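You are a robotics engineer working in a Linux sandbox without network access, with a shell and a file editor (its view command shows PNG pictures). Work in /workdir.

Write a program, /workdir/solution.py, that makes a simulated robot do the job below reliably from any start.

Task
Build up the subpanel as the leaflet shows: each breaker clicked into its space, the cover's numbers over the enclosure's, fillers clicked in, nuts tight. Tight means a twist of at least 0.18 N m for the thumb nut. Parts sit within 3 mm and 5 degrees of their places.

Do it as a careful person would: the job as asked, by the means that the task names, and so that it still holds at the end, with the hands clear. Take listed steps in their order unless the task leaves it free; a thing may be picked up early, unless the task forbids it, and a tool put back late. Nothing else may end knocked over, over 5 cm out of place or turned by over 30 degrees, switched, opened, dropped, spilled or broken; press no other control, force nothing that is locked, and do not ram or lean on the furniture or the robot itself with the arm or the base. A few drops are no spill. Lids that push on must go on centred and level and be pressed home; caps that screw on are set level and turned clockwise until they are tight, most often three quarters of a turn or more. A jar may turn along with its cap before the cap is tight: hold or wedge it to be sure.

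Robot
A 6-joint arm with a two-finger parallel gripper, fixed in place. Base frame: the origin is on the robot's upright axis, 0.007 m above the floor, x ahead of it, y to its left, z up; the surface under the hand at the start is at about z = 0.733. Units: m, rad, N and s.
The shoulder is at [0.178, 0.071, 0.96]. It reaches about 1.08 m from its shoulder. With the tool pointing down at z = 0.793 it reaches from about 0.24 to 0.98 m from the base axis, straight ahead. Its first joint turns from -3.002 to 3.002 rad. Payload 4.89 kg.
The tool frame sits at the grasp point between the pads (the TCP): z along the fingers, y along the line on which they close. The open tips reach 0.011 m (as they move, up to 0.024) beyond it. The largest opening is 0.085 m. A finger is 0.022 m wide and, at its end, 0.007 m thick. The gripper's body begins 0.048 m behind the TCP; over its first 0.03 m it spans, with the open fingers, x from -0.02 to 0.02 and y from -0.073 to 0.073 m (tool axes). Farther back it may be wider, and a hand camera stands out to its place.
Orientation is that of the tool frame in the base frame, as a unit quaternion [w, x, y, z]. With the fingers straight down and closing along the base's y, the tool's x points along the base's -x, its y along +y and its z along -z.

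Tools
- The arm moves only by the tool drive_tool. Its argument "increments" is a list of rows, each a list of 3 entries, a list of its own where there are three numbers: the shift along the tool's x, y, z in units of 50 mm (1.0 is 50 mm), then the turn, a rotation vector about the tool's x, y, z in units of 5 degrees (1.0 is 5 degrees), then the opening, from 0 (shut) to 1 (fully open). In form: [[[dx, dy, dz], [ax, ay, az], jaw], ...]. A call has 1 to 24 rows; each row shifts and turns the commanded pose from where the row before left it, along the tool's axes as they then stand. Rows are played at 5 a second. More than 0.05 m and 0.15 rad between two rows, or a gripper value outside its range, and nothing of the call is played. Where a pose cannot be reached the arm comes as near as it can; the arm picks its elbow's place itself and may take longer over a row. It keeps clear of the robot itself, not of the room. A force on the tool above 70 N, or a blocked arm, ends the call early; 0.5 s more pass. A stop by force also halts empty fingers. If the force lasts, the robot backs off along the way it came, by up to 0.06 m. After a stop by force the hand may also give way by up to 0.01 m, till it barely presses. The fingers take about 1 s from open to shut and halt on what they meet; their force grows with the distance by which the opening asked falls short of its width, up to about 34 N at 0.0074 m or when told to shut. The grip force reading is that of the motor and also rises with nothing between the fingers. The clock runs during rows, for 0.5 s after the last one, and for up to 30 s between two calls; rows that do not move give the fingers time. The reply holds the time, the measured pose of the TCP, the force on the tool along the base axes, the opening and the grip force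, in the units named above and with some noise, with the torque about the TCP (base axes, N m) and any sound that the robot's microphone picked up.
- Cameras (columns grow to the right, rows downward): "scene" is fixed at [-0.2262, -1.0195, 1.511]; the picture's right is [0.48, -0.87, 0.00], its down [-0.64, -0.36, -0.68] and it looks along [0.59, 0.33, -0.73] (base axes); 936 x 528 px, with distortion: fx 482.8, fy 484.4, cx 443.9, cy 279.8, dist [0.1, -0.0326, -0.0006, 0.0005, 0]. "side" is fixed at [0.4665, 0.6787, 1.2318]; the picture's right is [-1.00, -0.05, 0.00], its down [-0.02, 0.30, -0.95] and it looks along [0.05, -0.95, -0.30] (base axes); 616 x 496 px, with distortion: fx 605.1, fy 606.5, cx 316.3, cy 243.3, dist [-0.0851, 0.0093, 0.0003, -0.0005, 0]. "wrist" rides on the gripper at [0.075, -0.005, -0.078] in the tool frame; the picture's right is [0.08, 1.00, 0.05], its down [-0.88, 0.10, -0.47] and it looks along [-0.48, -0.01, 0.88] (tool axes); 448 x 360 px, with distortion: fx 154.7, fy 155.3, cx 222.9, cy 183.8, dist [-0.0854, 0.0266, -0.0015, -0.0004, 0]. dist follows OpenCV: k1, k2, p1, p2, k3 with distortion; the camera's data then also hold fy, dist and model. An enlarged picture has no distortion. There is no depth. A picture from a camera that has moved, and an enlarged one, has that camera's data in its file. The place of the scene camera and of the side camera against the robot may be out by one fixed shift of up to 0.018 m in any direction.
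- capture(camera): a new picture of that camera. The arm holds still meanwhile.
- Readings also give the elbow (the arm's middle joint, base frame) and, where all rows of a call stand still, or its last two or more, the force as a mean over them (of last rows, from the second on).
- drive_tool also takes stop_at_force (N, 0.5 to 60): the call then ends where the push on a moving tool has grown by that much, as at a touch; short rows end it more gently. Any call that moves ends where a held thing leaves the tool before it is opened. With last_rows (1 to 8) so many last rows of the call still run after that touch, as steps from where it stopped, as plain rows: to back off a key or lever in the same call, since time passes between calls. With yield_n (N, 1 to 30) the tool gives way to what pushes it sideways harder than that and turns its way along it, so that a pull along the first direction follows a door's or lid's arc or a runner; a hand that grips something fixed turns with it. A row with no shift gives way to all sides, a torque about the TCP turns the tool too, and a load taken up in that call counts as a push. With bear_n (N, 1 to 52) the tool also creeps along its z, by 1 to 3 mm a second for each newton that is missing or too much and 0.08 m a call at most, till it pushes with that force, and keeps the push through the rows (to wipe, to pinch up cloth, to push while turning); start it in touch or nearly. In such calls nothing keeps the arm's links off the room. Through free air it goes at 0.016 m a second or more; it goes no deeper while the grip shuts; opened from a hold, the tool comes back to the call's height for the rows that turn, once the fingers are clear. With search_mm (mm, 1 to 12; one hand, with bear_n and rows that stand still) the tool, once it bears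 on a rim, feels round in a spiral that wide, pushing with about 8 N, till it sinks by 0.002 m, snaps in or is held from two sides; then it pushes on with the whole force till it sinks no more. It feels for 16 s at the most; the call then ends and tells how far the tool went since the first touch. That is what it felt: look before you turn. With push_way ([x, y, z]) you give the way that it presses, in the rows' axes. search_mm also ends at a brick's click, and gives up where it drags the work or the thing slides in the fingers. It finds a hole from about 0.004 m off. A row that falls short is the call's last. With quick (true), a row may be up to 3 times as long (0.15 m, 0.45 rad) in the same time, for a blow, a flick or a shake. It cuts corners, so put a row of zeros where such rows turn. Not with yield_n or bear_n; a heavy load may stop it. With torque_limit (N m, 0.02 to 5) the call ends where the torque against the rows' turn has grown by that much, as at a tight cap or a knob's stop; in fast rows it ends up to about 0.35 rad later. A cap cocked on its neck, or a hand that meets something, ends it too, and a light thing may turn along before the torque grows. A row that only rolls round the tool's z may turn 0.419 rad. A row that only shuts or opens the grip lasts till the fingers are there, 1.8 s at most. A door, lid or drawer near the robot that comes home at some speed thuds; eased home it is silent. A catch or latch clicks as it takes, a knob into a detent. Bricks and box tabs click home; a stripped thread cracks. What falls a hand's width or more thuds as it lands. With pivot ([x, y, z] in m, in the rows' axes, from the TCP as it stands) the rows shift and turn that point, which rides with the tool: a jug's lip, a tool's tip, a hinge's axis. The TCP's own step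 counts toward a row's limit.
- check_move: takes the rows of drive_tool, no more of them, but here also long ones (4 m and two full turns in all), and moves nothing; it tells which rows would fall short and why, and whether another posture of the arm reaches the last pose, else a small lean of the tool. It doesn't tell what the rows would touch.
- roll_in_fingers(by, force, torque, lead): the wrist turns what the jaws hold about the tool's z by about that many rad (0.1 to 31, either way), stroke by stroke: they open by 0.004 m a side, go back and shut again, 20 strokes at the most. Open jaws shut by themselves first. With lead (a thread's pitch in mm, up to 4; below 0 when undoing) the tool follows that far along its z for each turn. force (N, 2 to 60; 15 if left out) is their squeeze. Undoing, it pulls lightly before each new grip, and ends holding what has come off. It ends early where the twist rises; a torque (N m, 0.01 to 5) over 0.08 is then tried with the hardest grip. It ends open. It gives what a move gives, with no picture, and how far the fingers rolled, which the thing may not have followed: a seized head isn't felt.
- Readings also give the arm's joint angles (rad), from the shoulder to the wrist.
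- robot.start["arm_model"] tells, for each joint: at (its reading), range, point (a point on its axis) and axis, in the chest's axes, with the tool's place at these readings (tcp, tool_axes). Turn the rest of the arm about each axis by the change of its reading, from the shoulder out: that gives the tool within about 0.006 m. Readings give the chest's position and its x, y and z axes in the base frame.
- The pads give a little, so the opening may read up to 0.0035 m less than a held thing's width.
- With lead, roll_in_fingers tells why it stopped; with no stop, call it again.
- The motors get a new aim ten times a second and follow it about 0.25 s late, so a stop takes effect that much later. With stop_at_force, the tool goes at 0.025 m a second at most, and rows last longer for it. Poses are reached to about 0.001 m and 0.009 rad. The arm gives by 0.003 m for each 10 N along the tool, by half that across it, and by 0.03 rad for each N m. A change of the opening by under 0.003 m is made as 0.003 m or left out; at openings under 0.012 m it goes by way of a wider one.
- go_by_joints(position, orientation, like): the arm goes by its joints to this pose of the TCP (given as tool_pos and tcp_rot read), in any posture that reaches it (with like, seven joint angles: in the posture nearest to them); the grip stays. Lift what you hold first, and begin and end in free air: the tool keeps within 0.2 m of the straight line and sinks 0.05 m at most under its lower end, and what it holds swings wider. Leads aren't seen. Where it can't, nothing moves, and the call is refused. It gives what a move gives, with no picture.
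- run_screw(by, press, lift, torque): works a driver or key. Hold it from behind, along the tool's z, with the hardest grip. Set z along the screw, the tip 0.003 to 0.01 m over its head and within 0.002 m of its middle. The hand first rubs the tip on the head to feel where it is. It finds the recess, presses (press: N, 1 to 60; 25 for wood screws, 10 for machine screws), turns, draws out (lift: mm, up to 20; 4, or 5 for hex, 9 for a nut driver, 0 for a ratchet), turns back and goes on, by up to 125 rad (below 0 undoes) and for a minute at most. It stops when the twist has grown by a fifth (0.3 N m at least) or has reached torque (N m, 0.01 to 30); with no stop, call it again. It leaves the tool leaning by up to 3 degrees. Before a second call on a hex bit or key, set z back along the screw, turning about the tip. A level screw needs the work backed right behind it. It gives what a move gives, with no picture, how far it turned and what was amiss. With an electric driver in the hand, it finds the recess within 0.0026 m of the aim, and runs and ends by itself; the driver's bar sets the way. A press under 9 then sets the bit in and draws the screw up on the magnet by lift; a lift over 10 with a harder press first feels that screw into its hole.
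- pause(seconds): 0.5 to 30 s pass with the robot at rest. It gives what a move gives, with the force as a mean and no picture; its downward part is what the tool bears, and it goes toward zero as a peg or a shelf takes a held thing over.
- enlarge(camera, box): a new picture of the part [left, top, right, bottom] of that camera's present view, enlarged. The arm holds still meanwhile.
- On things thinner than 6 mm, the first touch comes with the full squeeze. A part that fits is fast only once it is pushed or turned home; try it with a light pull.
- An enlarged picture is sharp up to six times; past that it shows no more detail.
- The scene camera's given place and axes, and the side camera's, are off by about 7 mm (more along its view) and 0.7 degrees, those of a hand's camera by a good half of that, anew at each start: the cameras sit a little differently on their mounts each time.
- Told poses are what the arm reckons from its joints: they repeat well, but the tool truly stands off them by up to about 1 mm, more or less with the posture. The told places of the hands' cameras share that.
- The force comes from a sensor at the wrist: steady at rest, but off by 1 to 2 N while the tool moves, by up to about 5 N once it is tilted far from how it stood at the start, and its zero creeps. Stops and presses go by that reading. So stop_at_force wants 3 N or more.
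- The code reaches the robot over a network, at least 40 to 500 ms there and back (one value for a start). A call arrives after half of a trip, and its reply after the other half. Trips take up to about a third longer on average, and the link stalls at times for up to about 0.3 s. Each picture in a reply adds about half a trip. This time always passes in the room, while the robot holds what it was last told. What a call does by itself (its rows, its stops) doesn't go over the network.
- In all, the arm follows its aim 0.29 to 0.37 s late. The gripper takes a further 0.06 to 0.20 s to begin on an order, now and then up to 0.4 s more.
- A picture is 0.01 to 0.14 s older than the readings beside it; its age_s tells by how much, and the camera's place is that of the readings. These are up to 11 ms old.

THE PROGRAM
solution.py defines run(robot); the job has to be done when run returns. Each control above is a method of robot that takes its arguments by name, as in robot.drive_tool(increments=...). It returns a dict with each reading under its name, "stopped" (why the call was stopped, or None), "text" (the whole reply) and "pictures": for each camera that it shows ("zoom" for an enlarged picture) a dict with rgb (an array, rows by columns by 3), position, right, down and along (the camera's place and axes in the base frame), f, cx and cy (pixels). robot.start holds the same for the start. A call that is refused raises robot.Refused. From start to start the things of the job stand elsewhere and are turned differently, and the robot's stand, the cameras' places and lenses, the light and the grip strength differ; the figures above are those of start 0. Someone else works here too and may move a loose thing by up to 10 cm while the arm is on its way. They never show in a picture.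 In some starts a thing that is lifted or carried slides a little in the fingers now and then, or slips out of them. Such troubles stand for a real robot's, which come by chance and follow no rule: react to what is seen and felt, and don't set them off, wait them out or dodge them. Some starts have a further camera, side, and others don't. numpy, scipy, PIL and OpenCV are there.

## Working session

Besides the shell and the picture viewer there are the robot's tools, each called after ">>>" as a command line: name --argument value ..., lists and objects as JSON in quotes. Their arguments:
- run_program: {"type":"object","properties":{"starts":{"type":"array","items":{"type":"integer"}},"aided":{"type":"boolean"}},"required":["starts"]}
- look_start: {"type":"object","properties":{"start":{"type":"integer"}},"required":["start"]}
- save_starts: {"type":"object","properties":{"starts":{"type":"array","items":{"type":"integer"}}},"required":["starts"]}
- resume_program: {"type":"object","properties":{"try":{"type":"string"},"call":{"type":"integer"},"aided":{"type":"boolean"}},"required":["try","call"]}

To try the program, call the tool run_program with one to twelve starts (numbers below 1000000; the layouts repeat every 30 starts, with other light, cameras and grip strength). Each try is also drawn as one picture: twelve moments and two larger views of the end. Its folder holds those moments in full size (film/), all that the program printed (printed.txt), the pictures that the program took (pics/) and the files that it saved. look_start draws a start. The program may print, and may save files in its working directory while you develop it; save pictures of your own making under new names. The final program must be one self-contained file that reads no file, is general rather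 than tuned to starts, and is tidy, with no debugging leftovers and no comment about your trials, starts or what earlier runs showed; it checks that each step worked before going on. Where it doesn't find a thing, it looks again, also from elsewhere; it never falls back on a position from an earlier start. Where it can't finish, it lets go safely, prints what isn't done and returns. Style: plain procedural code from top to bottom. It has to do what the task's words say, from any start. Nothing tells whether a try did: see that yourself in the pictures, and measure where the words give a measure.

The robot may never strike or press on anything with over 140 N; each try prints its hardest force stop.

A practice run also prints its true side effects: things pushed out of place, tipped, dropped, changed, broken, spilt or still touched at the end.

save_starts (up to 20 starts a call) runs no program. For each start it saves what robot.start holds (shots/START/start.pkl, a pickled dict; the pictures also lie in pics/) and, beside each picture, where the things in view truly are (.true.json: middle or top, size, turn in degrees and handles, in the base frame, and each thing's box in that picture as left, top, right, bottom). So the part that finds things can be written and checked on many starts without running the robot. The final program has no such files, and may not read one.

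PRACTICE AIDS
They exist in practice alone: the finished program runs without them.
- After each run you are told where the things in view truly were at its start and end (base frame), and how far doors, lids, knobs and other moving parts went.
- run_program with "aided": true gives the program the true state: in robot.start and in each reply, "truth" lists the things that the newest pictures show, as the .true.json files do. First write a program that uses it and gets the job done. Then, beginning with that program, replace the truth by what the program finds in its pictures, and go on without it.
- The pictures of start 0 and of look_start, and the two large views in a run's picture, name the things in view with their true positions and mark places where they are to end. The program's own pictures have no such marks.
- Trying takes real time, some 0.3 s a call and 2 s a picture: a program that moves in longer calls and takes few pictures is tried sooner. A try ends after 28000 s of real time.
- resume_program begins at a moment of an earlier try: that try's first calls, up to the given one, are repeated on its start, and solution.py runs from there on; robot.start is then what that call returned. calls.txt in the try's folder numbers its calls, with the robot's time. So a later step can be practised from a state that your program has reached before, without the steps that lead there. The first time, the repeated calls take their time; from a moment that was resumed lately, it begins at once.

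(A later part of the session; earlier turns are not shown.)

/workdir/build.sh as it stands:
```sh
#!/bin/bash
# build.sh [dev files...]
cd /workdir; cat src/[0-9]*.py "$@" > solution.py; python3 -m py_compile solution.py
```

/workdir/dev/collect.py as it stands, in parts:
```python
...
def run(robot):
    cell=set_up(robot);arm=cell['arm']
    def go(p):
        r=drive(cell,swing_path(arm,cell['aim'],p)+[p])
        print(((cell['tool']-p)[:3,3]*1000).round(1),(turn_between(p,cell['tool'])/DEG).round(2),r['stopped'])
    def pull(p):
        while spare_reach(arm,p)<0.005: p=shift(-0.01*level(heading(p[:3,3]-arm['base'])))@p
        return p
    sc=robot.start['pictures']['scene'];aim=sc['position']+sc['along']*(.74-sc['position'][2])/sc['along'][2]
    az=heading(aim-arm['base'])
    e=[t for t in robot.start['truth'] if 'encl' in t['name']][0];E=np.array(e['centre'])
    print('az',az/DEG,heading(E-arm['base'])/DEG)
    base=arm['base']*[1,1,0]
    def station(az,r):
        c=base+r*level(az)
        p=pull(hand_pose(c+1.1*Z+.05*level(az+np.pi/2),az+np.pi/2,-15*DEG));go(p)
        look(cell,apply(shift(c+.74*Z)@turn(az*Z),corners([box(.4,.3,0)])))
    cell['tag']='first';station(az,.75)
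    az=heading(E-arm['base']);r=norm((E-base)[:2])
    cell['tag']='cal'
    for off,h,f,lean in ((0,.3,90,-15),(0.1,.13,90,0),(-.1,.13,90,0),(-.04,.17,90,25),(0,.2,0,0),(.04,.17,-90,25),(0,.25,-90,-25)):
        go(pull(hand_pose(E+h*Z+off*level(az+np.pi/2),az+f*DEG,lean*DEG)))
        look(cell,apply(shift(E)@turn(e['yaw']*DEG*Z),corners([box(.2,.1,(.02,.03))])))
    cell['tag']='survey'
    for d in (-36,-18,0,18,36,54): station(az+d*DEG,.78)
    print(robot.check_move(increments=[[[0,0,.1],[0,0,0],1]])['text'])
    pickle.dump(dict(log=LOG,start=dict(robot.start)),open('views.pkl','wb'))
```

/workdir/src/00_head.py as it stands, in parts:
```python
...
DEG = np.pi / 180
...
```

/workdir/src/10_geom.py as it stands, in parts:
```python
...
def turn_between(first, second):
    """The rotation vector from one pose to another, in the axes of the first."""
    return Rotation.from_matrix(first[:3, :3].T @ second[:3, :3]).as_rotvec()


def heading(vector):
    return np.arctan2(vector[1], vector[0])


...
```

View /workdir/v/a.jpg

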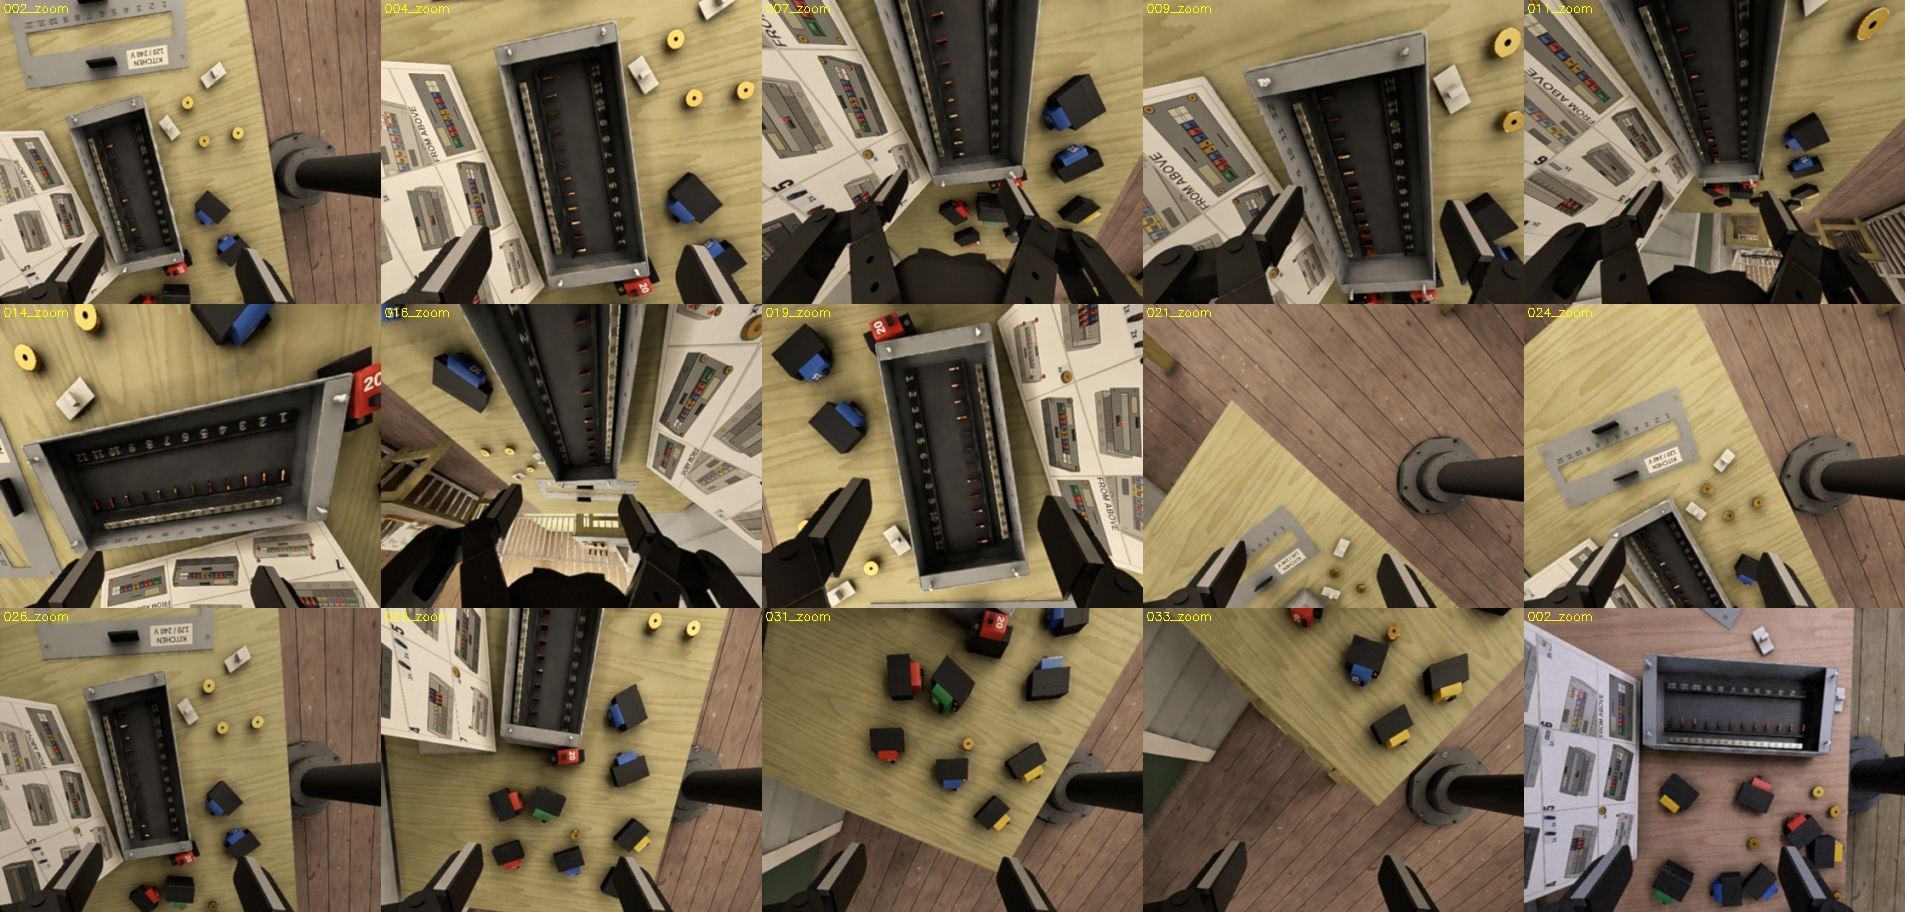

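```bash
cd /workdir; python3 - <<'E'
s=open('dev/collect.py').read()
s=s.replace("        print(((cell['tool']-p)[:3,3]*1000).round(1),(turn_between(p,cell['tool'])/DEG).round(2),r['stopped'])\n","        if r['stopped']:print(r['stopped'])\n").replace("    print('az',az/DEG,heading(E-arm['base'])/DEG)\n","").replace("    print(robot.check_move(increments=[[[0,0,.1],[0,0,0],1]])['text'])\n","")
s=s.replace("""    for off,h,f,lean in ((0,.3,90,-15),(0.1,.13,90,0),(-.1,.13,90,0),(-.04,.17,90,25),(0,.2,0,0),(.04,.17,-90,25),(0,.25,-90,-25)):""","""    for off,h,f,lean in ((0.15,.15,90,-30),(-.08,.15,90,-30),(-.1,.17,90,15),(0,.16,0,0),(0,.2,0,-25),(.1,.17,-90,15),(.08,.15,-90,-30),(-.15,.15,-90,-30)):""")
s=s.replace("(-36,-18,0,18,36,54)","(-26,-10,6,22,38,50)").replace("    cell['tag']='first';station(az,.75)\n","")
open('dev/collect.py','w').write(s)
E
./build.sh dev/collect.py
```

```text
(no output)
```

>>> run_program --starts '[2,6,7,10,12,13,17,20,21,22]' --aided true

```text
start 2: the program ran to its end; ended at 40 s after 28 calls; force stops 0; side effects: none; picture: runs/008_start2/film.png
truly, at the start (base frame, m): subpanel enclosure middle [0.85, 0.056, 0.788], turned -82.0 degrees; subpanel cover middle [0.91, -0.321, 0.761], turned 83.0 degrees; green breaker middle [0.88, 0.431, 0.786], turned -68.0 degrees; red breaker middle [0.772, 0.291, 0.762], turned -133.0 degrees; red breaker middle [0.775, 0.414, 0.762], turned 118.0 degrees; blue breaker middle [0.811, 0.58, 0.762], turned -127.0 degrees; yellow breaker middle [0.66, 0.149, 0.762], turned -74.0 degrees; yellow breaker middle [0.701, 0.491, 0.762], turned 136.0 degrees; blue breaker middle [0.635, 0.267, 0.762], turned 89.0 degrees; red breaker middle [0.989, 0.127, 0.762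], turned 97.0 degrees; blue breaker middle [0.607, 0.492, 0.762], turned -33.0 degrees; filler plate middle [0.653, -0.06, 0.759], turned 165.0 degrees; filler plate middle [0.632, 0.053, 0.759], turned 127.0 degrees; thumb nut middle [0.939, 0.261, 0.756], turned -80.0 degrees; thumb nut middle [0.642, 0.004, 0.756], turned 39.0 degrees; thumb nut middle [0.728, 0.069, 0.756], turned 65.0 degrees
truly, at the end (base frame, m): subpanel enclosure middle [0.85, 0.056, 0.788], turned -82.0 degrees; subpanel cover middle [0.91, -0.321, 0.761], turned 83.0 degrees; green breaker middle [0.88, 0.431, 0.786], turned -68.0 degrees; red breaker middle [0.772, 0.291, 0.762], turned -133.0 degrees; red breaker middle [0.775, 0.414, 0.762], turned 118.0 degrees; blue breaker middle [0.811, 0.58, 0.762], turned -127.0 degrees; yellow breaker middle [0.66, 0.149, 0.762], turned -74.0 degrees; yellow breaker middle [0.701, 0.491, 0.762], turned 136.0 degrees; blue breaker middle [0.635, 0.267, 0.762], turned 89.0 degrees; red breaker middle [0.989, 0.127, 0.762], turned 97.0 degrees; blue breaker middle [0.607, 0.492, 0.762], turned -33.0 degrees; filler plate middle [0.653, -0.06, 0.759], turned 165.0 degrees; filler plate middle [0.632, 0.053, 0.759], turned 127.0 degrees; thumb nut middle [0.939, 0.261, 0.756], turned -80.0 degrees; thumb nut middle [0.642, 0.004, 0.756], turned 39.0 degrees; thumb nut middle [0.728, 0.069, 0.756], turned 65.0 degrees

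start 6: the program ran to its end; ended at 39 s after 28 calls; force stops 0; side effects: none; picture: runs/008_start6/film.png
truly, at the start (base frame, m): subpanel enclosure middle [0.555, 0.389, 0.778], turned -39.0 degrees; subpanel cover middle [0.911, 0.185, 0.75], turned -123.0 degrees; green breaker middle [0.315, 0.745, 0.763], turned -56.0 degrees; red breaker middle [0.461, 0.763, 0.75], turned -67.0 degrees; red breaker middle [0.047, 0.621, 0.75], turned -114.0 degrees; blue breaker middle [0.318, 0.644, 0.775], turned -60.0 degrees; yellow breaker middle [0.138, 0.706, 0.75], turned 86.0 degrees; yellow breaker middle [0.309, 0.389, 0.75], turned -31.0 degrees; blue breaker middle [0.239, 0.546, 0.75], turned -63.0 degrees; red breaker middle [0.374, 0.535, 0.75], turned -179.0 degrees; blue breaker middle [0.177, 0.457, 0.75], turned -58.0 degrees; filler plate middle [0.401, 0.317, 0.747], turned -116.0 degrees; filler plate middle [0.512, 0.23, 0.747], turned -106.0 degrees; thumb nut middle [0.451, 0.21, 0.744], turned 19.0 degrees; thumb nut middle [0.62, 0.172, 0.744], turned -136.0 degrees; thumb nut middle [0.794, 0.373, 0.744], turned 43.0 degrees
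truly, at the end (base frame, m): subpanel enclosure middle [0.555, 0.389, 0.778], turned -39.0 degrees; subpanel cover middle [0.911, 0.185, 0.75], turned -123.0 degrees; green breaker middle [0.315, 0.745, 0.763], turned -56.0 degrees; red breaker middle [0.461, 0.763, 0.75], turned -67.0 degrees; red breaker middle [0.047, 0.621, 0.75], turned -114.0 degrees; blue breaker middle [0.318, 0.644, 0.775], turned -60.0 degrees; yellow breaker middle [0.138, 0.706, 0.75], turned 86.0 degrees; yellow breaker middle [0.309, 0.389, 0.75], turned -31.0 degrees; blue breaker middle [0.239, 0.546, 0.75], turned -63.0 degrees; red breaker middle [0.374, 0.535, 0.75], turned -179.0 degrees; blue breaker middle [0.177, 0.457, 0.75], turned -58.0 degrees; filler plate middle [0.401, 0.317, 0.747], turned -116.0 degrees; filler plate middle [0.512, 0.23, 0.747], turned -106.0 degrees; thumb nut middle [0.451, 0.21, 0.744], turned 19.0 degrees; thumb nut middle [0.62, 0.172, 0.744], turned -136.0 degrees; thumb nut middle [0.794, 0.373, 0.744], turned 43.0 degrees

start 7: the program ran to its end; ended at 40 s after 28 calls; force stops 0; side effects: none; picture: runs/008_start7/film.png
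truly, at the start (base frame, m): subpanel enclosure middle [0.514, 0.431, 0.79], turned -30.0 degrees; subpanel cover middle [0.763, 0.228, 0.762], turned -122.0 degrees; green breaker middle [0.312, 0.78, 0.775], turned -61.0 degrees; red breaker middle [0.098, 0.659, 0.762], turned 168.0 degrees; red breaker middle [0.273, 0.396, 0.762], turned 91.0 degrees; blue breaker middle [0.379, 0.672, 0.762], turned 90.0 degrees; yellow breaker middle [0.097, 0.529, 0.762], turned 101.0 degrees; yellow breaker middle [0.119, 0.784, 0.762], turned -110.0 degrees; blue breaker middle [0.263, 0.532, 0.762], turned 76.0 degrees; red breaker middle [0.678, 0.505, 0.762], turned 142.0 degrees; blue breaker middle [0.484, 0.608, 0.762], turned 51.0 degrees; filler plate middle [0.353, 0.313, 0.76], turned -88.0 degrees; filler plate middle [0.545, 0.234, 0.76], turned -25.0 degrees; thumb nut middle [0.174, 0.432, 0.756], turned -40.0 degrees; thumb nut middle [0.458, 0.232, 0.756], turned -121.0 degrees; thumb nut middle [0.309, 0.595, 0.756], turned 98.0 degrees
truly, at the end (base frame, m): subpanel enclosure middle [0.514, 0.431, 0.79], turned -30.0 degrees; subpanel cover middle [0.763, 0.228, 0.762], turned -122.0 degrees; green breaker middle [0.312, 0.78, 0.775], turned -61.0 degrees; red breaker middle [0.098, 0.659, 0.762], turned 168.0 degrees; red breaker middle [0.273, 0.396, 0.762], turned 91.0 degrees; blue breaker middle [0.379, 0.672, 0.762], turned 90.0 degrees; yellow breaker middle [0.097, 0.529, 0.762], turned 101.0 degrees; yellow breaker middle [0.119, 0.784, 0.762], turned -110.0 degrees; blue breaker middle [0.263, 0.532, 0.762], turned 76.0 degrees; red breaker middle [0.678, 0.505, 0.762], turned 142.0 degrees; blue breaker middle [0.484, 0.608, 0.762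], turned 51.0 degrees; filler plate middle [0.353, 0.313, 0.76], turned -88.0 degrees; filler plate middle [0.545, 0.234, 0.76], turned -25.0 degrees; thumb nut middle [0.174, 0.432, 0.756], turned -40.0 degrees; thumb nut middle [0.458, 0.232, 0.756], turned -121.0 degrees; thumb nut middle [0.309, 0.595, 0.756], turned 98.0 degrees

start 10: the program ran to its end; ended at 45 s after 28 calls; force stops 0; side effects: none; picture: runs/008_start10/film.png
truly, at the start (base frame, m): subpanel enclosure middle [0.912, -0.074, 0.775], turned 76.0 degrees; subpanel cover middle [0.881, -0.481, 0.749], turned -144.0 degrees; green breaker middle [0.837, 0.486, 0.762], turned -58.0 degrees; red breaker middle [0.6, 0.344, 0.75], turned -62.0 degrees; red breaker middle [0.668, 0.442, 0.75], turned -132.0 degrees; blue breaker middle [0.949, 0.15, 0.75], turned -42.0 degrees; yellow breaker middle [0.69, 0.149, 0.75], turned 142.0 degrees; yellow breaker middle [0.961, 0.265, 0.75], turned -66.0 degrees; blue breaker middle [0.706, 0.247, 0.75], turned -83.0 degrees; red breaker middle [0.845, 0.216, 0.75], turned -64.0 degrees; blue breaker middle [0.736, -0.042, 0.75], turned -52.0 degrees; filler plate middle [0.805, -0.295, 0.747], turned 30.0 degrees; filler plate middle [0.72, -0.301, 0.747], turned 65.0 degrees; thumb nut middle [0.603, 0.155, 0.744], turned 108.0 degrees; thumb nut middle [0.82, 0.144, 0.744], turned -80.0 degrees; thumb nut middle [0.614, -0.051, 0.744], turned -158.0 degrees
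truly, at the end (base frame, m): subpanel enclosure middle [0.912, -0.074, 0.775], turned 76.0 degrees; subpanel cover middle [0.881, -0.481, 0.749], turned -144.0 degrees; green breaker middle [0.837, 0.486, 0.762], turned -58.0 degrees; red breaker middle [0.6, 0.344, 0.75], turned -62.0 degrees; red breaker middle [0.668, 0.442, 0.75], turned -132.0 degrees; blue breaker middle [0.949, 0.15, 0.75], turned -42.0 degrees; yellow breaker middle [0.69, 0.149, 0.75], turned 142.0 degrees; yellow breaker middle [0.961, 0.265, 0.75], turned -66.0 degrees; blue breaker middle [0.706, 0.247, 0.75], turned -83.0 degrees; red breaker middle [0.845, 0.216, 0.75], turned -64.0 degrees; blue breaker middle [0.736, -0.042, 0.75], turned -52.0 degrees; filler plate middle [0.805, -0.295, 0.747], turned 30.0 degrees; filler plate middle [0.72, -0.301, 0.747], turned 65.0 degrees; thumb nut middle [0.603, 0.155, 0.744], turned 108.0 degrees; thumb nut middle [0.82, 0.144, 0.744], turned -80.0 degrees; thumb nut middle [0.614, -0.051, 0.744], turned -158.0 degrees

start 12: the program ran to its end; ended at 48 s after 28 calls; force stops 0; side effects: none; picture: runs/008_start12/film.png
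truly, at the start (base frame, m): subpanel enclosure middle [0.683, -0.236, 0.791], turned -99.0 degrees; subpanel cover middle [0.583, -0.649, 0.762], turned -96.0 degrees; green breaker middle [0.67, 0.057, 0.776], turned 178.0 degrees; red breaker middle [0.927, 0.22, 0.762], turned -97.0 degrees; red breaker middle [0.815, 0.037, 0.762], turned -135.0 degrees; blue breaker middle [0.748, 0.249, 0.762], turned 42.0 degrees; yellow breaker middle [1.057, 0.007, 0.762], turned -51.0 degrees; yellow breaker middle [0.547, -0.139, 0.762], turned -152.0 degrees; blue breaker middle [0.566, 0.107, 0.762], turned 36.0 degrees; red breaker middle [0.638, 0.293, 0.762], turned 27.0 degrees; blue breaker middle [0.883, -0.046, 0.762], turned -25.0 degrees; filler plate middle [0.528, -0.03, 0.76], turned 180.0 degrees; filler plate middle [0.489, -0.415, 0.76], turned 178.0 degrees; thumb nut middle [0.816, -0.308, 0.756], turned -12.0 degrees; thumb nut middle [0.549, -0.224, 0.756], turned -120.0 degrees; thumb nut middle [0.465, -0.319, 0.756], turned 86.0 degrees
truly, at the end (base frame, m): subpanel enclosure middle [0.683, -0.236, 0.791], turned -99.0 degrees; subpanel cover middle [0.583, -0.649, 0.762], turned -96.0 degrees; green breaker middle [0.67, 0.057, 0.776], turned 178.0 degrees; red breaker middle [0.927, 0.22, 0.762], turned -97.0 degrees; red breaker middle [0.815, 0.037, 0.762], turned -135.0 degrees; blue breaker middle [0.748, 0.249, 0.762], turned 42.0 degrees; yellow breaker middle [1.057, 0.007, 0.762], turned -51.0 degrees; yellow breaker middle [0.547, -0.139, 0.762], turned -152.0 degrees; blue breaker middle [0.566, 0.107, 0.762], turned 36.0 degrees; red breaker middle [0.638, 0.293, 0.762], turned 27.0 degrees; blue breaker middle [0.883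, -0.046, 0.762], turned -25.0 degrees; filler plate middle [0.528, -0.03, 0.76], turned 180.0 degrees; filler plate middle [0.489, -0.415, 0.76], turned 178.0 degrees; thumb nut middle [0.816, -0.308, 0.756], turned -12.0 degrees; thumb nut middle [0.549, -0.224, 0.756], turned -120.0 degrees; thumb nut middle [0.465, -0.319, 0.756], turned 86.0 degrees

start 13: the program ran to its end; ended at 45 s after 28 calls; force stops 0; side effects: none; picture: runs/008_start13/film.png
truly, at the start (base frame, m): subpanel enclosure middle [0.792, 0.032, 0.784], turned -83.0 degrees; subpanel cover middle [0.921, -0.294, 0.757], turned 14.0 degrees; green breaker middle [0.893, 0.274, 0.77], turned -131.0 degrees; red breaker middle [0.658, 0.603, 0.758], turned 96.0 degrees; red breaker middle [0.641, 0.259, 0.758], turned 169.0 degrees; blue breaker middle [0.95, 0.079, 0.758], turned -87.0 degrees; yellow breaker middle [0.761, 0.35, 0.758], turned 34.0 degrees; yellow breaker middle [0.514, 0.509, 0.758], turned 5.0 degrees; blue breaker middle [0.876, 0.383, 0.758], turned -140.0 degrees; red breaker middle [0.84, 0.571, 0.758], turned 165.0 degrees; blue breaker middle [0.959, 0.516, 0.758], turned 175.0 degrees; filler plate middle [0.621, 0.189, 0.756], turned 99.0 degrees; filler plate middle [0.612, 0.092, 0.756], turned -29.0 degrees; thumb nut middle [0.518, 0.352, 0.753], turned -77.0 degrees; thumb nut middle [0.643, 0.436, 0.753], turned -145.0 degrees; thumb nut middle [0.646, -0.011, 0.753], turned -16.0 degrees
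truly, at the end (base frame, m): subpanel enclosure middle [0.792, 0.032, 0.784], turned -83.0 degrees; subpanel cover middle [0.921, -0.294, 0.757], turned 14.0 degrees; green breaker middle [0.893, 0.274, 0.77], turned -131.0 degrees; red breaker middle [0.658, 0.603, 0.758], turned 96.0 degrees; red breaker middle [0.641, 0.259, 0.758], turned 169.0 degrees; blue breaker middle [0.95, 0.079, 0.758], turned -87.0 degrees; yellow breaker middle [0.761, 0.35, 0.758], turned 34.0 degrees; yellow breaker middle [0.514, 0.509, 0.758], turned 5.0 degrees; blue breaker middle [0.876, 0.383, 0.758], turned -140.0 degrees; red breaker middle [0.84, 0.571, 0.758], turned 165.0 degrees; blue breaker middle [0.959, 0.516, 0.758], turned 175.0 degrees; filler plate middle [0.621, 0.189, 0.756], turned 99.0 degrees; filler plate middle [0.612, 0.092, 0.756], turned -29.0 degrees; thumb nut middle [0.518, 0.352, 0.753], turned -77.0 degrees; thumb nut middle [0.643, 0.436, 0.753], turned -145.0 degrees; thumb nut middle [0.646, -0.011, 0.753], turned -16.0 degrees

start 17: the program ran to its end; ended at 39 s after 28 calls; force stops 0; side effects: none; picture: runs/008_start17/film.png
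truly, at the start (base frame, m): subpanel enclosure middle [0.822, -0.088, 0.779], turned -81.0 degrees; subpanel cover middle [0.979, -0.454, 0.753], turned -173.0 degrees; green breaker middle [0.95, 0.192, 0.766], turned -154.0 degrees; red breaker middle [0.731, 0.239, 0.754], turned 115.0 degrees; red breaker middle [0.843, 0.322, 0.754], turned 28.0 degrees; blue breaker middle [0.832, 0.434, 0.754], turned 78.0 degrees; yellow breaker middle [0.58, 0.044, 0.754], turned -105.0 degrees; yellow breaker middle [0.639, 0.352, 0.754], turned -33.0 degrees; blue breaker middle [0.824, 0.158, 0.754], turned 24.0 degrees; red breaker middle [0.64, 0.157, 0.754], turned 30.0 degrees; blue breaker middle [0.653, 0.061, 0.754], turned -21.0 degrees; filler plate middle [0.649, -0.273, 0.752], turned -57.0 degrees; filler plate middle [0.974, 0.06, 0.752], turned 168.0 degrees; thumb nut middle [0.596, 0.236, 0.749], turned -141.0 degrees; thumb nut middle [0.919, 0.019, 0.749], turned 63.0 degrees; thumb nut middle [0.73, -0.405, 0.749], turned -4.0 degrees
truly, at the end (base frame, m): subpanel enclosure middle [0.822, -0.088, 0.779], turned -81.0 degrees; subpanel cover middle [0.979, -0.454, 0.753], turned -173.0 degrees; green breaker middle [0.95, 0.192, 0.766], turned -154.0 degrees; red breaker middle [0.731, 0.239, 0.754], turned 115.0 degrees; red breaker middle [0.843, 0.322, 0.754], turned 28.0 degrees; blue breaker middle [0.832, 0.434, 0.754], turned 78.0 degrees; yellow breaker middle [0.58, 0.044, 0.754], turned -105.0 degrees; yellow breaker middle [0.639, 0.352, 0.754], turned -33.0 degrees; blue breaker middle [0.824, 0.158, 0.754], turned 24.0 degrees; red breaker middle [0.64, 0.157, 0.754], turned 30.0 degrees; blue breaker middle [0.653, 0.061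, 0.754], turned -21.0 degrees; filler plate middle [0.649, -0.273, 0.752], turned -57.0 degrees; filler plate middle [0.974, 0.06, 0.752], turned 168.0 degrees; thumb nut middle [0.596, 0.236, 0.749], turned -141.0 degrees; thumb nut middle [0.919, 0.019, 0.749], turned 63.0 degrees; thumb nut middle [0.73, -0.405, 0.749], turned -4.0 degrees

start 20: the program ran to its end; ended at 47 s after 28 calls; force stops 0; side effects: none; picture: runs/008_start20/film.png
truly, at the start (base frame, m): subpanel enclosure middle [0.841, -0.286, 0.772], turned -79.0 degrees; subpanel cover middle [0.88, -0.631, 0.745], turned -7.0 degrees; green breaker middle [0.96, 0.006, 0.758], turned 136.0 degrees; red breaker middle [0.79, -0.062, 0.769], turned -62.0 degrees; red breaker middle [0.675, 0.13, 0.745], turned 109.0 degrees; blue breaker middle [0.657, -0.124, 0.745], turned 31.0 degrees; yellow breaker middle [0.96, -0.1, 0.745], turned -179.0 degrees; yellow breaker middle [0.798, 0.022, 0.745], turned -149.0 degrees; blue breaker middle [0.809, 0.224, 0.745], turned 2.0 degrees; red breaker middle [0.648, 0.018, 0.745], turned -77.0 degrees; blue breaker middle [0.96, 0.2, 0.745], turned 48.0 degrees; filler plate middle [0.71, 0.261, 0.743], turned 106.0 degrees; filler plate middle [0.675, -0.45, 0.743], turned -171.0 degrees; thumb nut middle [0.647, -0.215, 0.74], turned 115.0 degrees; thumb nut middle [0.791, 0.153, 0.74], turned 137.0 degrees; thumb nut middle [0.689, -0.254, 0.74], turned -79.0 degrees
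truly, at the end (base frame, m): subpanel enclosure middle [0.841, -0.286, 0.772], turned -79.0 degrees; subpanel cover middle [0.88, -0.631, 0.745], turned -7.0 degrees; green breaker middle [0.96, 0.006, 0.758], turned 136.0 degrees; red breaker middle [0.79, -0.062, 0.769], turned -62.0 degrees; red breaker middle [0.675, 0.13, 0.745], turned 109.0 degrees; blue breaker middle [0.657, -0.124, 0.745], turned 31.0 degrees; yellow breaker middle [0.96, -0.1, 0.745], turned -179.0 degrees; yellow breaker middle [0.798, 0.022, 0.745], turned -149.0 degrees; blue breaker middle [0.809, 0.224, 0.745], turned 2.0 degrees; red breaker middle [0.648, 0.018, 0.745], turned -77.0 degrees; blue breaker middle [0.96, 0.2, 0.745], turned 48.0 degrees; filler plate middle [0.71, 0.261, 0.743], turned 106.0 degrees; filler plate middle [0.675, -0.45, 0.743], turned -171.0 degrees; thumb nut middle [0.647, -0.215, 0.74], turned 115.0 degrees; thumb nut middle [0.791, 0.153, 0.74], turned 137.0 degrees; thumb nut middle [0.689, -0.254, 0.74], turned -79.0 degrees

start 21: the program ran to its end; ended at 43 s after 28 calls; force stops 0; side effects: none; picture: runs/008_start21/film.png
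truly, at the start (base frame, m): subpanel enclosure middle [0.753, -0.265, 0.79], turned -103.0 degrees; subpanel cover middle [0.687, -0.668, 0.762], turned -14.0 degrees; green breaker middle [0.943, -0.14, 0.776], turned -149.0 degrees; red breaker middle [0.809, -0.027, 0.762], turned -59.0 degrees; red breaker middle [0.897, 0.217, 0.762], turned 29.0 degrees; blue breaker middle [0.917, 0.052, 0.762], turned -138.0 degrees; yellow breaker middle [0.708, 0.248, 0.762], turned 20.0 degrees; yellow breaker middle [1.013, 0.079, 0.762], turned 59.0 degrees; blue breaker middle [0.654, 0.126, 0.762], turned -142.0 degrees; red breaker middle [0.852, 0.136, 0.762], turned -129.0 degrees; blue breaker middle [0.703, -0.018, 0.762], turned -58.0 degrees; filler plate middle [0.779, 0.154, 0.759], turned 171.0 degrees; filler plate middle [0.9, -0.256, 0.759], turned -105.0 degrees; thumb nut middle [0.542, -0.239, 0.756], turned -142.0 degrees; thumb nut middle [0.604, -0.143, 0.756], turned -98.0 degrees; thumb nut middle [0.571, -0.491, 0.756], turned -52.0 degrees
truly, at the end (base frame, m): subpanel enclosure middle [0.753, -0.265, 0.79], turned -103.0 degrees; subpanel cover middle [0.687, -0.668, 0.762], turned -14.0 degrees; green breaker middle [0.943, -0.14, 0.776], turned -149.0 degrees; red breaker middle [0.809, -0.027, 0.762], turned -59.0 degrees; red breaker middle [0.897, 0.217, 0.762], turned 29.0 degrees; blue breaker middle [0.917, 0.052, 0.762], turned -138.0 degrees; yellow breaker middle [0.708, 0.248, 0.762], turned 20.0 degrees; yellow breaker middle [1.013, 0.079, 0.762], turned 59.0 degrees; blue breaker middle [0.654, 0.126, 0.762], turned -142.0 degrees; red breaker middle [0.852, 0.136, 0.762], turned -129.0 degrees; blue breaker middle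 [0.703, -0.018, 0.762], turned -58.0 degrees; filler plate middle [0.779, 0.154, 0.759], turned 171.0 degrees; thumb nut middle [0.542, -0.239, 0.756], turned -142.0 degrees; thumb nut middle [0.604, -0.143, 0.756], turned -98.0 degrees; thumb nut middle [0.571, -0.491, 0.756], turned -52.0 degrees; thumb nut middle [0.544, -0.341, 0.756], turned -33.0 degrees

start 22: the program ran to its end; ended at 37 s after 28 calls; force stops 0; side effects: none; picture: runs/008_start22/film.png
truly, at the start (base frame, m): subpanel enclosure middle [0.778, -0.058, 0.786], turned -112.0 degrees; subpanel cover middle [0.769, -0.51, 0.76], turned -29.0 degrees; green breaker middle [0.876, 0.353, 0.772], turned -135.0 degrees; red breaker middle [0.77, 0.346, 0.76], turned 47.0 degrees; red breaker middle [0.568, 0.119, 0.76], turned -103.0 degrees; blue breaker middle [0.733, 0.218, 0.76], turned -60.0 degrees; yellow breaker middle [0.531, -0.001, 0.76], turned 137.0 degrees; yellow breaker middle [0.66, 0.367, 0.76], turned 145.0 degrees; blue breaker middle [0.542, 0.384, 0.76], turned -9.0 degrees; red breaker middle [0.863, 0.194, 0.76], turned -98.0 degrees; blue breaker middle [0.602, 0.242, 0.76], turned 38.0 degrees; filler plate middle [0.703, -0.288, 0.758], turned 141.0 degrees; filler plate middle [0.6, -0.254, 0.758], turned -66.0 degrees; thumb nut middle [0.525, 0.257, 0.755], turned -140.0 degrees; thumb nut middle [0.834, -0.278, 0.755], turned -77.0 degrees; thumb nut middle [0.532, -0.114, 0.755], turned 123.0 degrees
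truly, at the end (base frame, m): subpanel enclosure middle [0.778, -0.058, 0.786], turned -112.0 degrees; subpanel cover middle [0.769, -0.51, 0.76], turned -29.0 degrees; green breaker middle [0.876, 0.353, 0.772], turned -135.0 degrees; red breaker middle [0.77, 0.346, 0.76], turned 47.0 degrees; red breaker middle [0.568, 0.119, 0.76], turned -103.0 degrees; blue breaker middle [0.733, 0.218, 0.76], turned -60.0 degrees; yellow breaker middle [0.531, -0.001, 0.76], turned 137.0 degrees; yellow breaker middle [0.66, 0.367, 0.76], turned 145.0 degrees; blue breaker middle [0.542, 0.384, 0.76], turned -9.0 degrees; red breaker middle [0.863, 0.194, 0.76], turned -98.0 degrees; blue breaker middle [0.602, 0.242, 0.76], turned 38.0 degrees; filler plate middle [0.703, -0.288, 0.758], turned 141.0 degrees; filler plate middle [0.6, -0.254, 0.758], turned -66.0 degrees; thumb nut middle [0.525, 0.257, 0.755], turned -140.0 degrees; thumb nut middle [0.834, -0.278, 0.755], turned -77.0 degrees; thumb nut middle [0.532, -0.114, 0.755], turned 123.0 degrees
```

```bash
cd /workdir && ls . src dev v runs && wc -l src/*
```

```text
.:
__pycache__
build.sh
dev
pics
runs
shots
solution.py
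src
start0
v

dev:
collect.py

runs:
003_start0
004_start0
005_start4
006_start4
007_start0
007_start1
008_start10
008_start12
008_start13
008_start17
008_start2
008_start20
008_start21
008_start22
008_start6
008_start7

src:
00_head.py
10_geom.py
15_shapes.py
20_arm.py
30_edges.py
40_move.py
45_cam.py
90_run.py
base0.py

v:
a.jpg
b.jpg
cal0.py
cal4.npy
cal4_6.npy
cal4_8.npy
core.py
dims.py
m0.jpg
m1.jpg
m2.jpg
m3.jpg
m4.jpg
meas1.py
meas2.py
meas3.py
meas4.py
mont.py
plan.py
truth.py
util.py
   17 src/00_head.py
   51 src/10_geom.py
   46 src/15_shapes.py
   87 src/20_arm.py
  131 src/30_edges.py
   47 src/40_move.py
   32 src/45_cam.py
   11 src/90_run.py
   45 src/base0.py
  467 total
```

```bash
cd /workdir && cat build.sh src/00_head.py src/10_geom.py src/15_shapes.py src/20_arm.py
```

```text
#!/bin/bash
# build.sh [dev files...]
cd /workdir; cat src/[0-9]*.py "$@" > solution.py; python3 -m py_compile solution.py
"""Build up a subpanel: breakers, cover, fillers and thumb nuts, as its leaflet shows.

The wrist camera is calibrated on the enclosure. Each part is then found by its colours, measured by
fitting its outline, and measured again in the fingers before it is pressed or turned home.
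Poses are 4 x 4 matrices in the base frame; lengths are metres unless they are marked as mm.
"""
import itertools

import cv2
import numpy as np
from numpy.linalg import inv, norm
from scipy.optimize import least_squares
from scipy.spatial.transform import Rotation

MM = 0.001
DEG = np.pi / 180
X, Y, Z = np.eye(3)


# ---------------------------------------------------------------- poses

def make_pose(axes, place):
    pose = np.eye(4)
    pose[:3, :3], pose[:3, 3] = axes, place
    return pose


def shift(vector):
    return make_pose(np.eye(3), vector)


def turn(vector):
    return make_pose(cv2.Rodrigues(np.array(vector, float))[0], 0)


def nudge(step):
    """The pose for a shift (three numbers) and a rotation vector (three more)."""
    return shift(step[:3]) @ turn(step[3:6])


def apply(pose, points):
    return np.asarray(points) @ pose[:3, :3].T + pose[:3, 3]


def turn_between(first, second):
    """The rotation vector from one pose to another, in the axes of the first."""
    return Rotation.from_matrix(first[:3, :3].T @ second[:3, :3]).as_rotvec()


def heading(vector):
    return np.arctan2(vector[1], vector[0])


def level(angle):
    return np.array([np.cos(angle), np.sin(angle), 0])


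def wrap(angle):
    return (angle + np.pi) % (2 * np.pi) - np.pi


def box(x, y, z):
    """A box as its lowest and highest corner; a single number is a half width."""
    return np.sort([np.array([-s, s] if np.isscalar(s) else s, float) for s in (x, y, z)]).T


def corners(boxes):
    return np.array([corner for b in boxes for corner in itertools.product(*b.T)])


# ---------------------------------------------------------------- the parts (mm, scaled to the size seen)

PITCH = 25.4            # from one space to the next
SPACES = 12
PAN = 6.5               # height on which the breakers seat
RIM = 61.5              # height on which the cover lies
STUD_TOP = 78.0
STUDS = [(-167.2, -60.2), (167.2, 60.2), (167.2, -60.2), (-167.2, 60.2)]
SHEET = 1.8             # the cover's thickness
SHOULDER, HEAD = 47.0, 65.0
POLES = {"red": 1, "blue": 1, "yellow": 1, "green": 2}
SIDES = (-1, 1)


def space_x(index):
    return (index - (SPACES - 1) / 2) * PITCH


def half_width(colour):
    return POLES[colour] * PITCH / 2 - 0.6


def make_shapes(unit):
    """Each kind of part as boxes and upright drums (x, y, bottom, top, radius), with its origin at its foot."""
    shapes = {colour: dict(boxes=[box(half_width(colour), 36, (0, SHOULDER)),
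                                  box(half_width(colour), 20, (SHOULDER, HEAD)),
                                  box(toggle, (-12.6, -4.4), (HEAD, 73))])
              for colour, toggle in (("red", 4), ("blue", 4), ("yellow", 6), ("green", 18))}
    walls = ([box(180, (77.7 * s, 80 * s), (0, RIM)) for s in SIDES]
             + [box((177.7 * s, 180 * s), 80, (0, RIM)) for s in SIDES]
             + [box((156.1 * s, 180 * s), 80, (RIM - 2.1, RIM)) for s in SIDES] + [box(180, 80, (0, 3))])
    stabs = [box((space_x(k) - 0.7, space_x(k) + 0.7), (16, 30), (7.4, 18.5)) for k in range(SPACES)]
    shapes["enclosure"] = dict(boxes=walls + stabs, drums=[(x, y, STUD_TOP, STUD_TOP, 2.1) for x, y in STUDS],
                               seamless=True)
    shapes["cover"] = dict(boxes=[box(180, (21.2 * s, 80 * s), (0, SHEET)) for s in SIDES]
                           + [box((153.8 * s, 180 * s), 80, (0, SHEET)) for s in SIDES]
                           + [box(29.5, (53.2 * s, 58.8 * s), (SHEET, 23.3)) for s in SIDES],
                           drums=[(x, y, SHEET, SHEET, 4.3) for x, y in STUDS], seamless=True)
    shapes["filler"] = dict(boxes=[box(12.4, 24, (5.2, 7)), box(7.7, 3.7, (7, 19.9)), box(11.5, 20.3, (0, 5.2))],
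                            seamless=True)
    shapes["nut"] = dict(boxes=[box(11, 11, (0, 14.3))], drawn=0,
                         drums=[(0, 0, 4.4, 14.3, 11.9), (0, 0, 14.3, 14.3, 3.3)])
    return {kind: {**shape, **{key: np.array(shape[key]) * unit for key in ("boxes", "drums") if key in shape}}
            for kind, shape in shapes.items()}


# ---------------------------------------------------------------- the arm and the hand

OPEN = 0.085
FINGER = 0.011          # half a finger's width


def measure_arm(start):
    """The first joint's place and the links' lengths, from the robot's own model."""
    model = start["arm_model"]
    points, axes = np.array(model["point"]), np.array(model["axis"])
    upper, fore = (norm(np.cross(points[j] - points[i], axes[1])) for i, j in ((1, 3), (3, 4)))
    return dict(base=points[0] + start["chest position"], upper=upper, fore=fore, aside=(points[5] - points[0]) @ axes[1],
                wrist=abs((points[6] - points[5]) @ axes[5]), hand=(model["tcp"] - points[5]) @ axes[6],
                reach=upper + fore - 4 * MM, roll=model["range"][6][1] - 0.06)


def posture_of(arm, tool):
    """The base's swing, the wrist's distance and height, and the three wrist angles for a tool pose."""
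    centre = tool[:3, 3] - arm["hand"] * tool[:3, 2] - arm["base"]
    swing = heading(centre) - np.arcsin(min(arm["aside"] / norm(centre[:2]), 1))
    ahead, left = level(swing), level(swing + np.pi / 2)
    pitch = np.arctan2(tool[:3, 2] @ ahead, -tool[2, 2])
    link = np.cos(pitch) * ahead + np.sin(pitch) * Z
    wrist = centre - arm["wrist"] * link
    return np.array([swing, wrist @ ahead, wrist[2], pitch, np.arcsin(np.clip(tool[:3, 2] @ left, -1, 1)),
                     np.arctan2(tool[:3, 1] @ link, -tool[:3, 0] @ link)])


def tool_at(arm, posture):
    swing, distance, height, pitch, sideways, roll = posture
    return (shift(arm["base"]) @ turn(swing * Z) @ shift([distance, arm["aside"], height]) @ turn(-pitch * Y)
            @ shift(arm["wrist"] * X) @ turn(sideways * X) @ turn(np.pi * Y) @ turn(roll * Z) @ shift(arm["hand"] * Z))


def spare_reach(arm, tool):
    """How much farther the arm could stretch; below zero where it can't take this pose."""
    posture = posture_of(arm, tool)
    if abs(posture[5]) > arm["roll"] or posture[1] < 0.2:
        return -1.0
    return arm["reach"] - norm(posture[1:3])


def hand_pose(place, facing, lean=0.0):
    """Fingers down, with the camera looking along the heading given and the fingers leaning that way."""
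    return shift(place) @ turn(facing * Z) @ turn((np.pi - lean) * Y)


def tip_reach(gap):
    """How far the fingertips stand beyond the TCP; they swing on links 57.5 mm long."""
    return np.sqrt(0.0575 ** 2 - (gap / 2 - 0.0055) ** 2) - 0.0333


def hand_boxes(gap):
    """What the hand hides from its camera."""
    half, tip = gap / 2 / MM, tip_reach(gap) / MM
    return np.array([box(12.5, (s * (half - 1), s * (half + 9)), (tip - 40, tip + 1)) for s in SIDES]
                    + [box(21, (s * (half - 1), s * (half + 33)), (-60, tip - 36)) for s in SIDES]
                    + [box(22, 76, (-80, -47))]) * MM


def hand_balls(cell, gap):
    """The hand as balls (x, y, z, radius) in the tool frame."""
    half, tip = gap / 2 / MM, tip_reach(gap) / MM
    balls = [(x, s * (half + y), tip - back, 0) for s in SIDES for x in (-11, 0, 11) for y in (0, 7.5)
             for back in (0, 6, 13, 21, 30)]
    balls += [(x, s * y, z, radius) for s in SIDES for wide, y, z, radius in (
        (12, half + 8, tip - 44, 8), (7, half + 17, tip - 47, 8), (7, half + 25, tip - 51, 8),
        (7, half / 2 + 43, tip / 2 - 64, 9), (7, 60, -80, 11), (11, half / 2 + 10, -55, 10), (10, 0, -62, 13),
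        (10, 30, -85, 17)) for x in (-wide, wide)]
    balls += [(-45, y, z, 16) for y in (-9, 9) for z in (-98, -120)] + [(0, 0, z, 42) for z in (-125, -160, -195)]
    return np.vstack([np.array(balls) * MM, np.r_[apply(cell["mount"], -0.015 * Z), 0.025]])


def arm_balls(arm, tool):
    """The wrist and the forearm as balls in the base frame."""
    swing, distance, height = posture_of(arm, tool)[:3]
    centre = tool[:3, 3] - arm["hand"] * tool[:3, 2]
    end = arm["base"] + distance * level(swing) + height * Z
    corner = end + arm["aside"] * level(swing + np.pi / 2)
    stretch = np.hypot(distance, height)
    bend = (stretch ** 2 + arm["upper"] ** 2 - arm["fore"] ** 2) / (2 * stretch * arm["upper"])
    rise = np.arctan2(height, distance) + np.arccos(np.clip(bend, -1, 1))
    elbow = arm["base"] + arm["upper"] * (np.cos(rise) * level(swing) + np.sin(rise) * Z)
    places = [centre, (centre + corner) / 2, corner, (corner + end) / 2, *np.linspace(end, elbow, 7)]
    return np.c_[places, [0.062, 0.048] * 2 + [0.062] + [0.052] * 5 + [0.08]]
```

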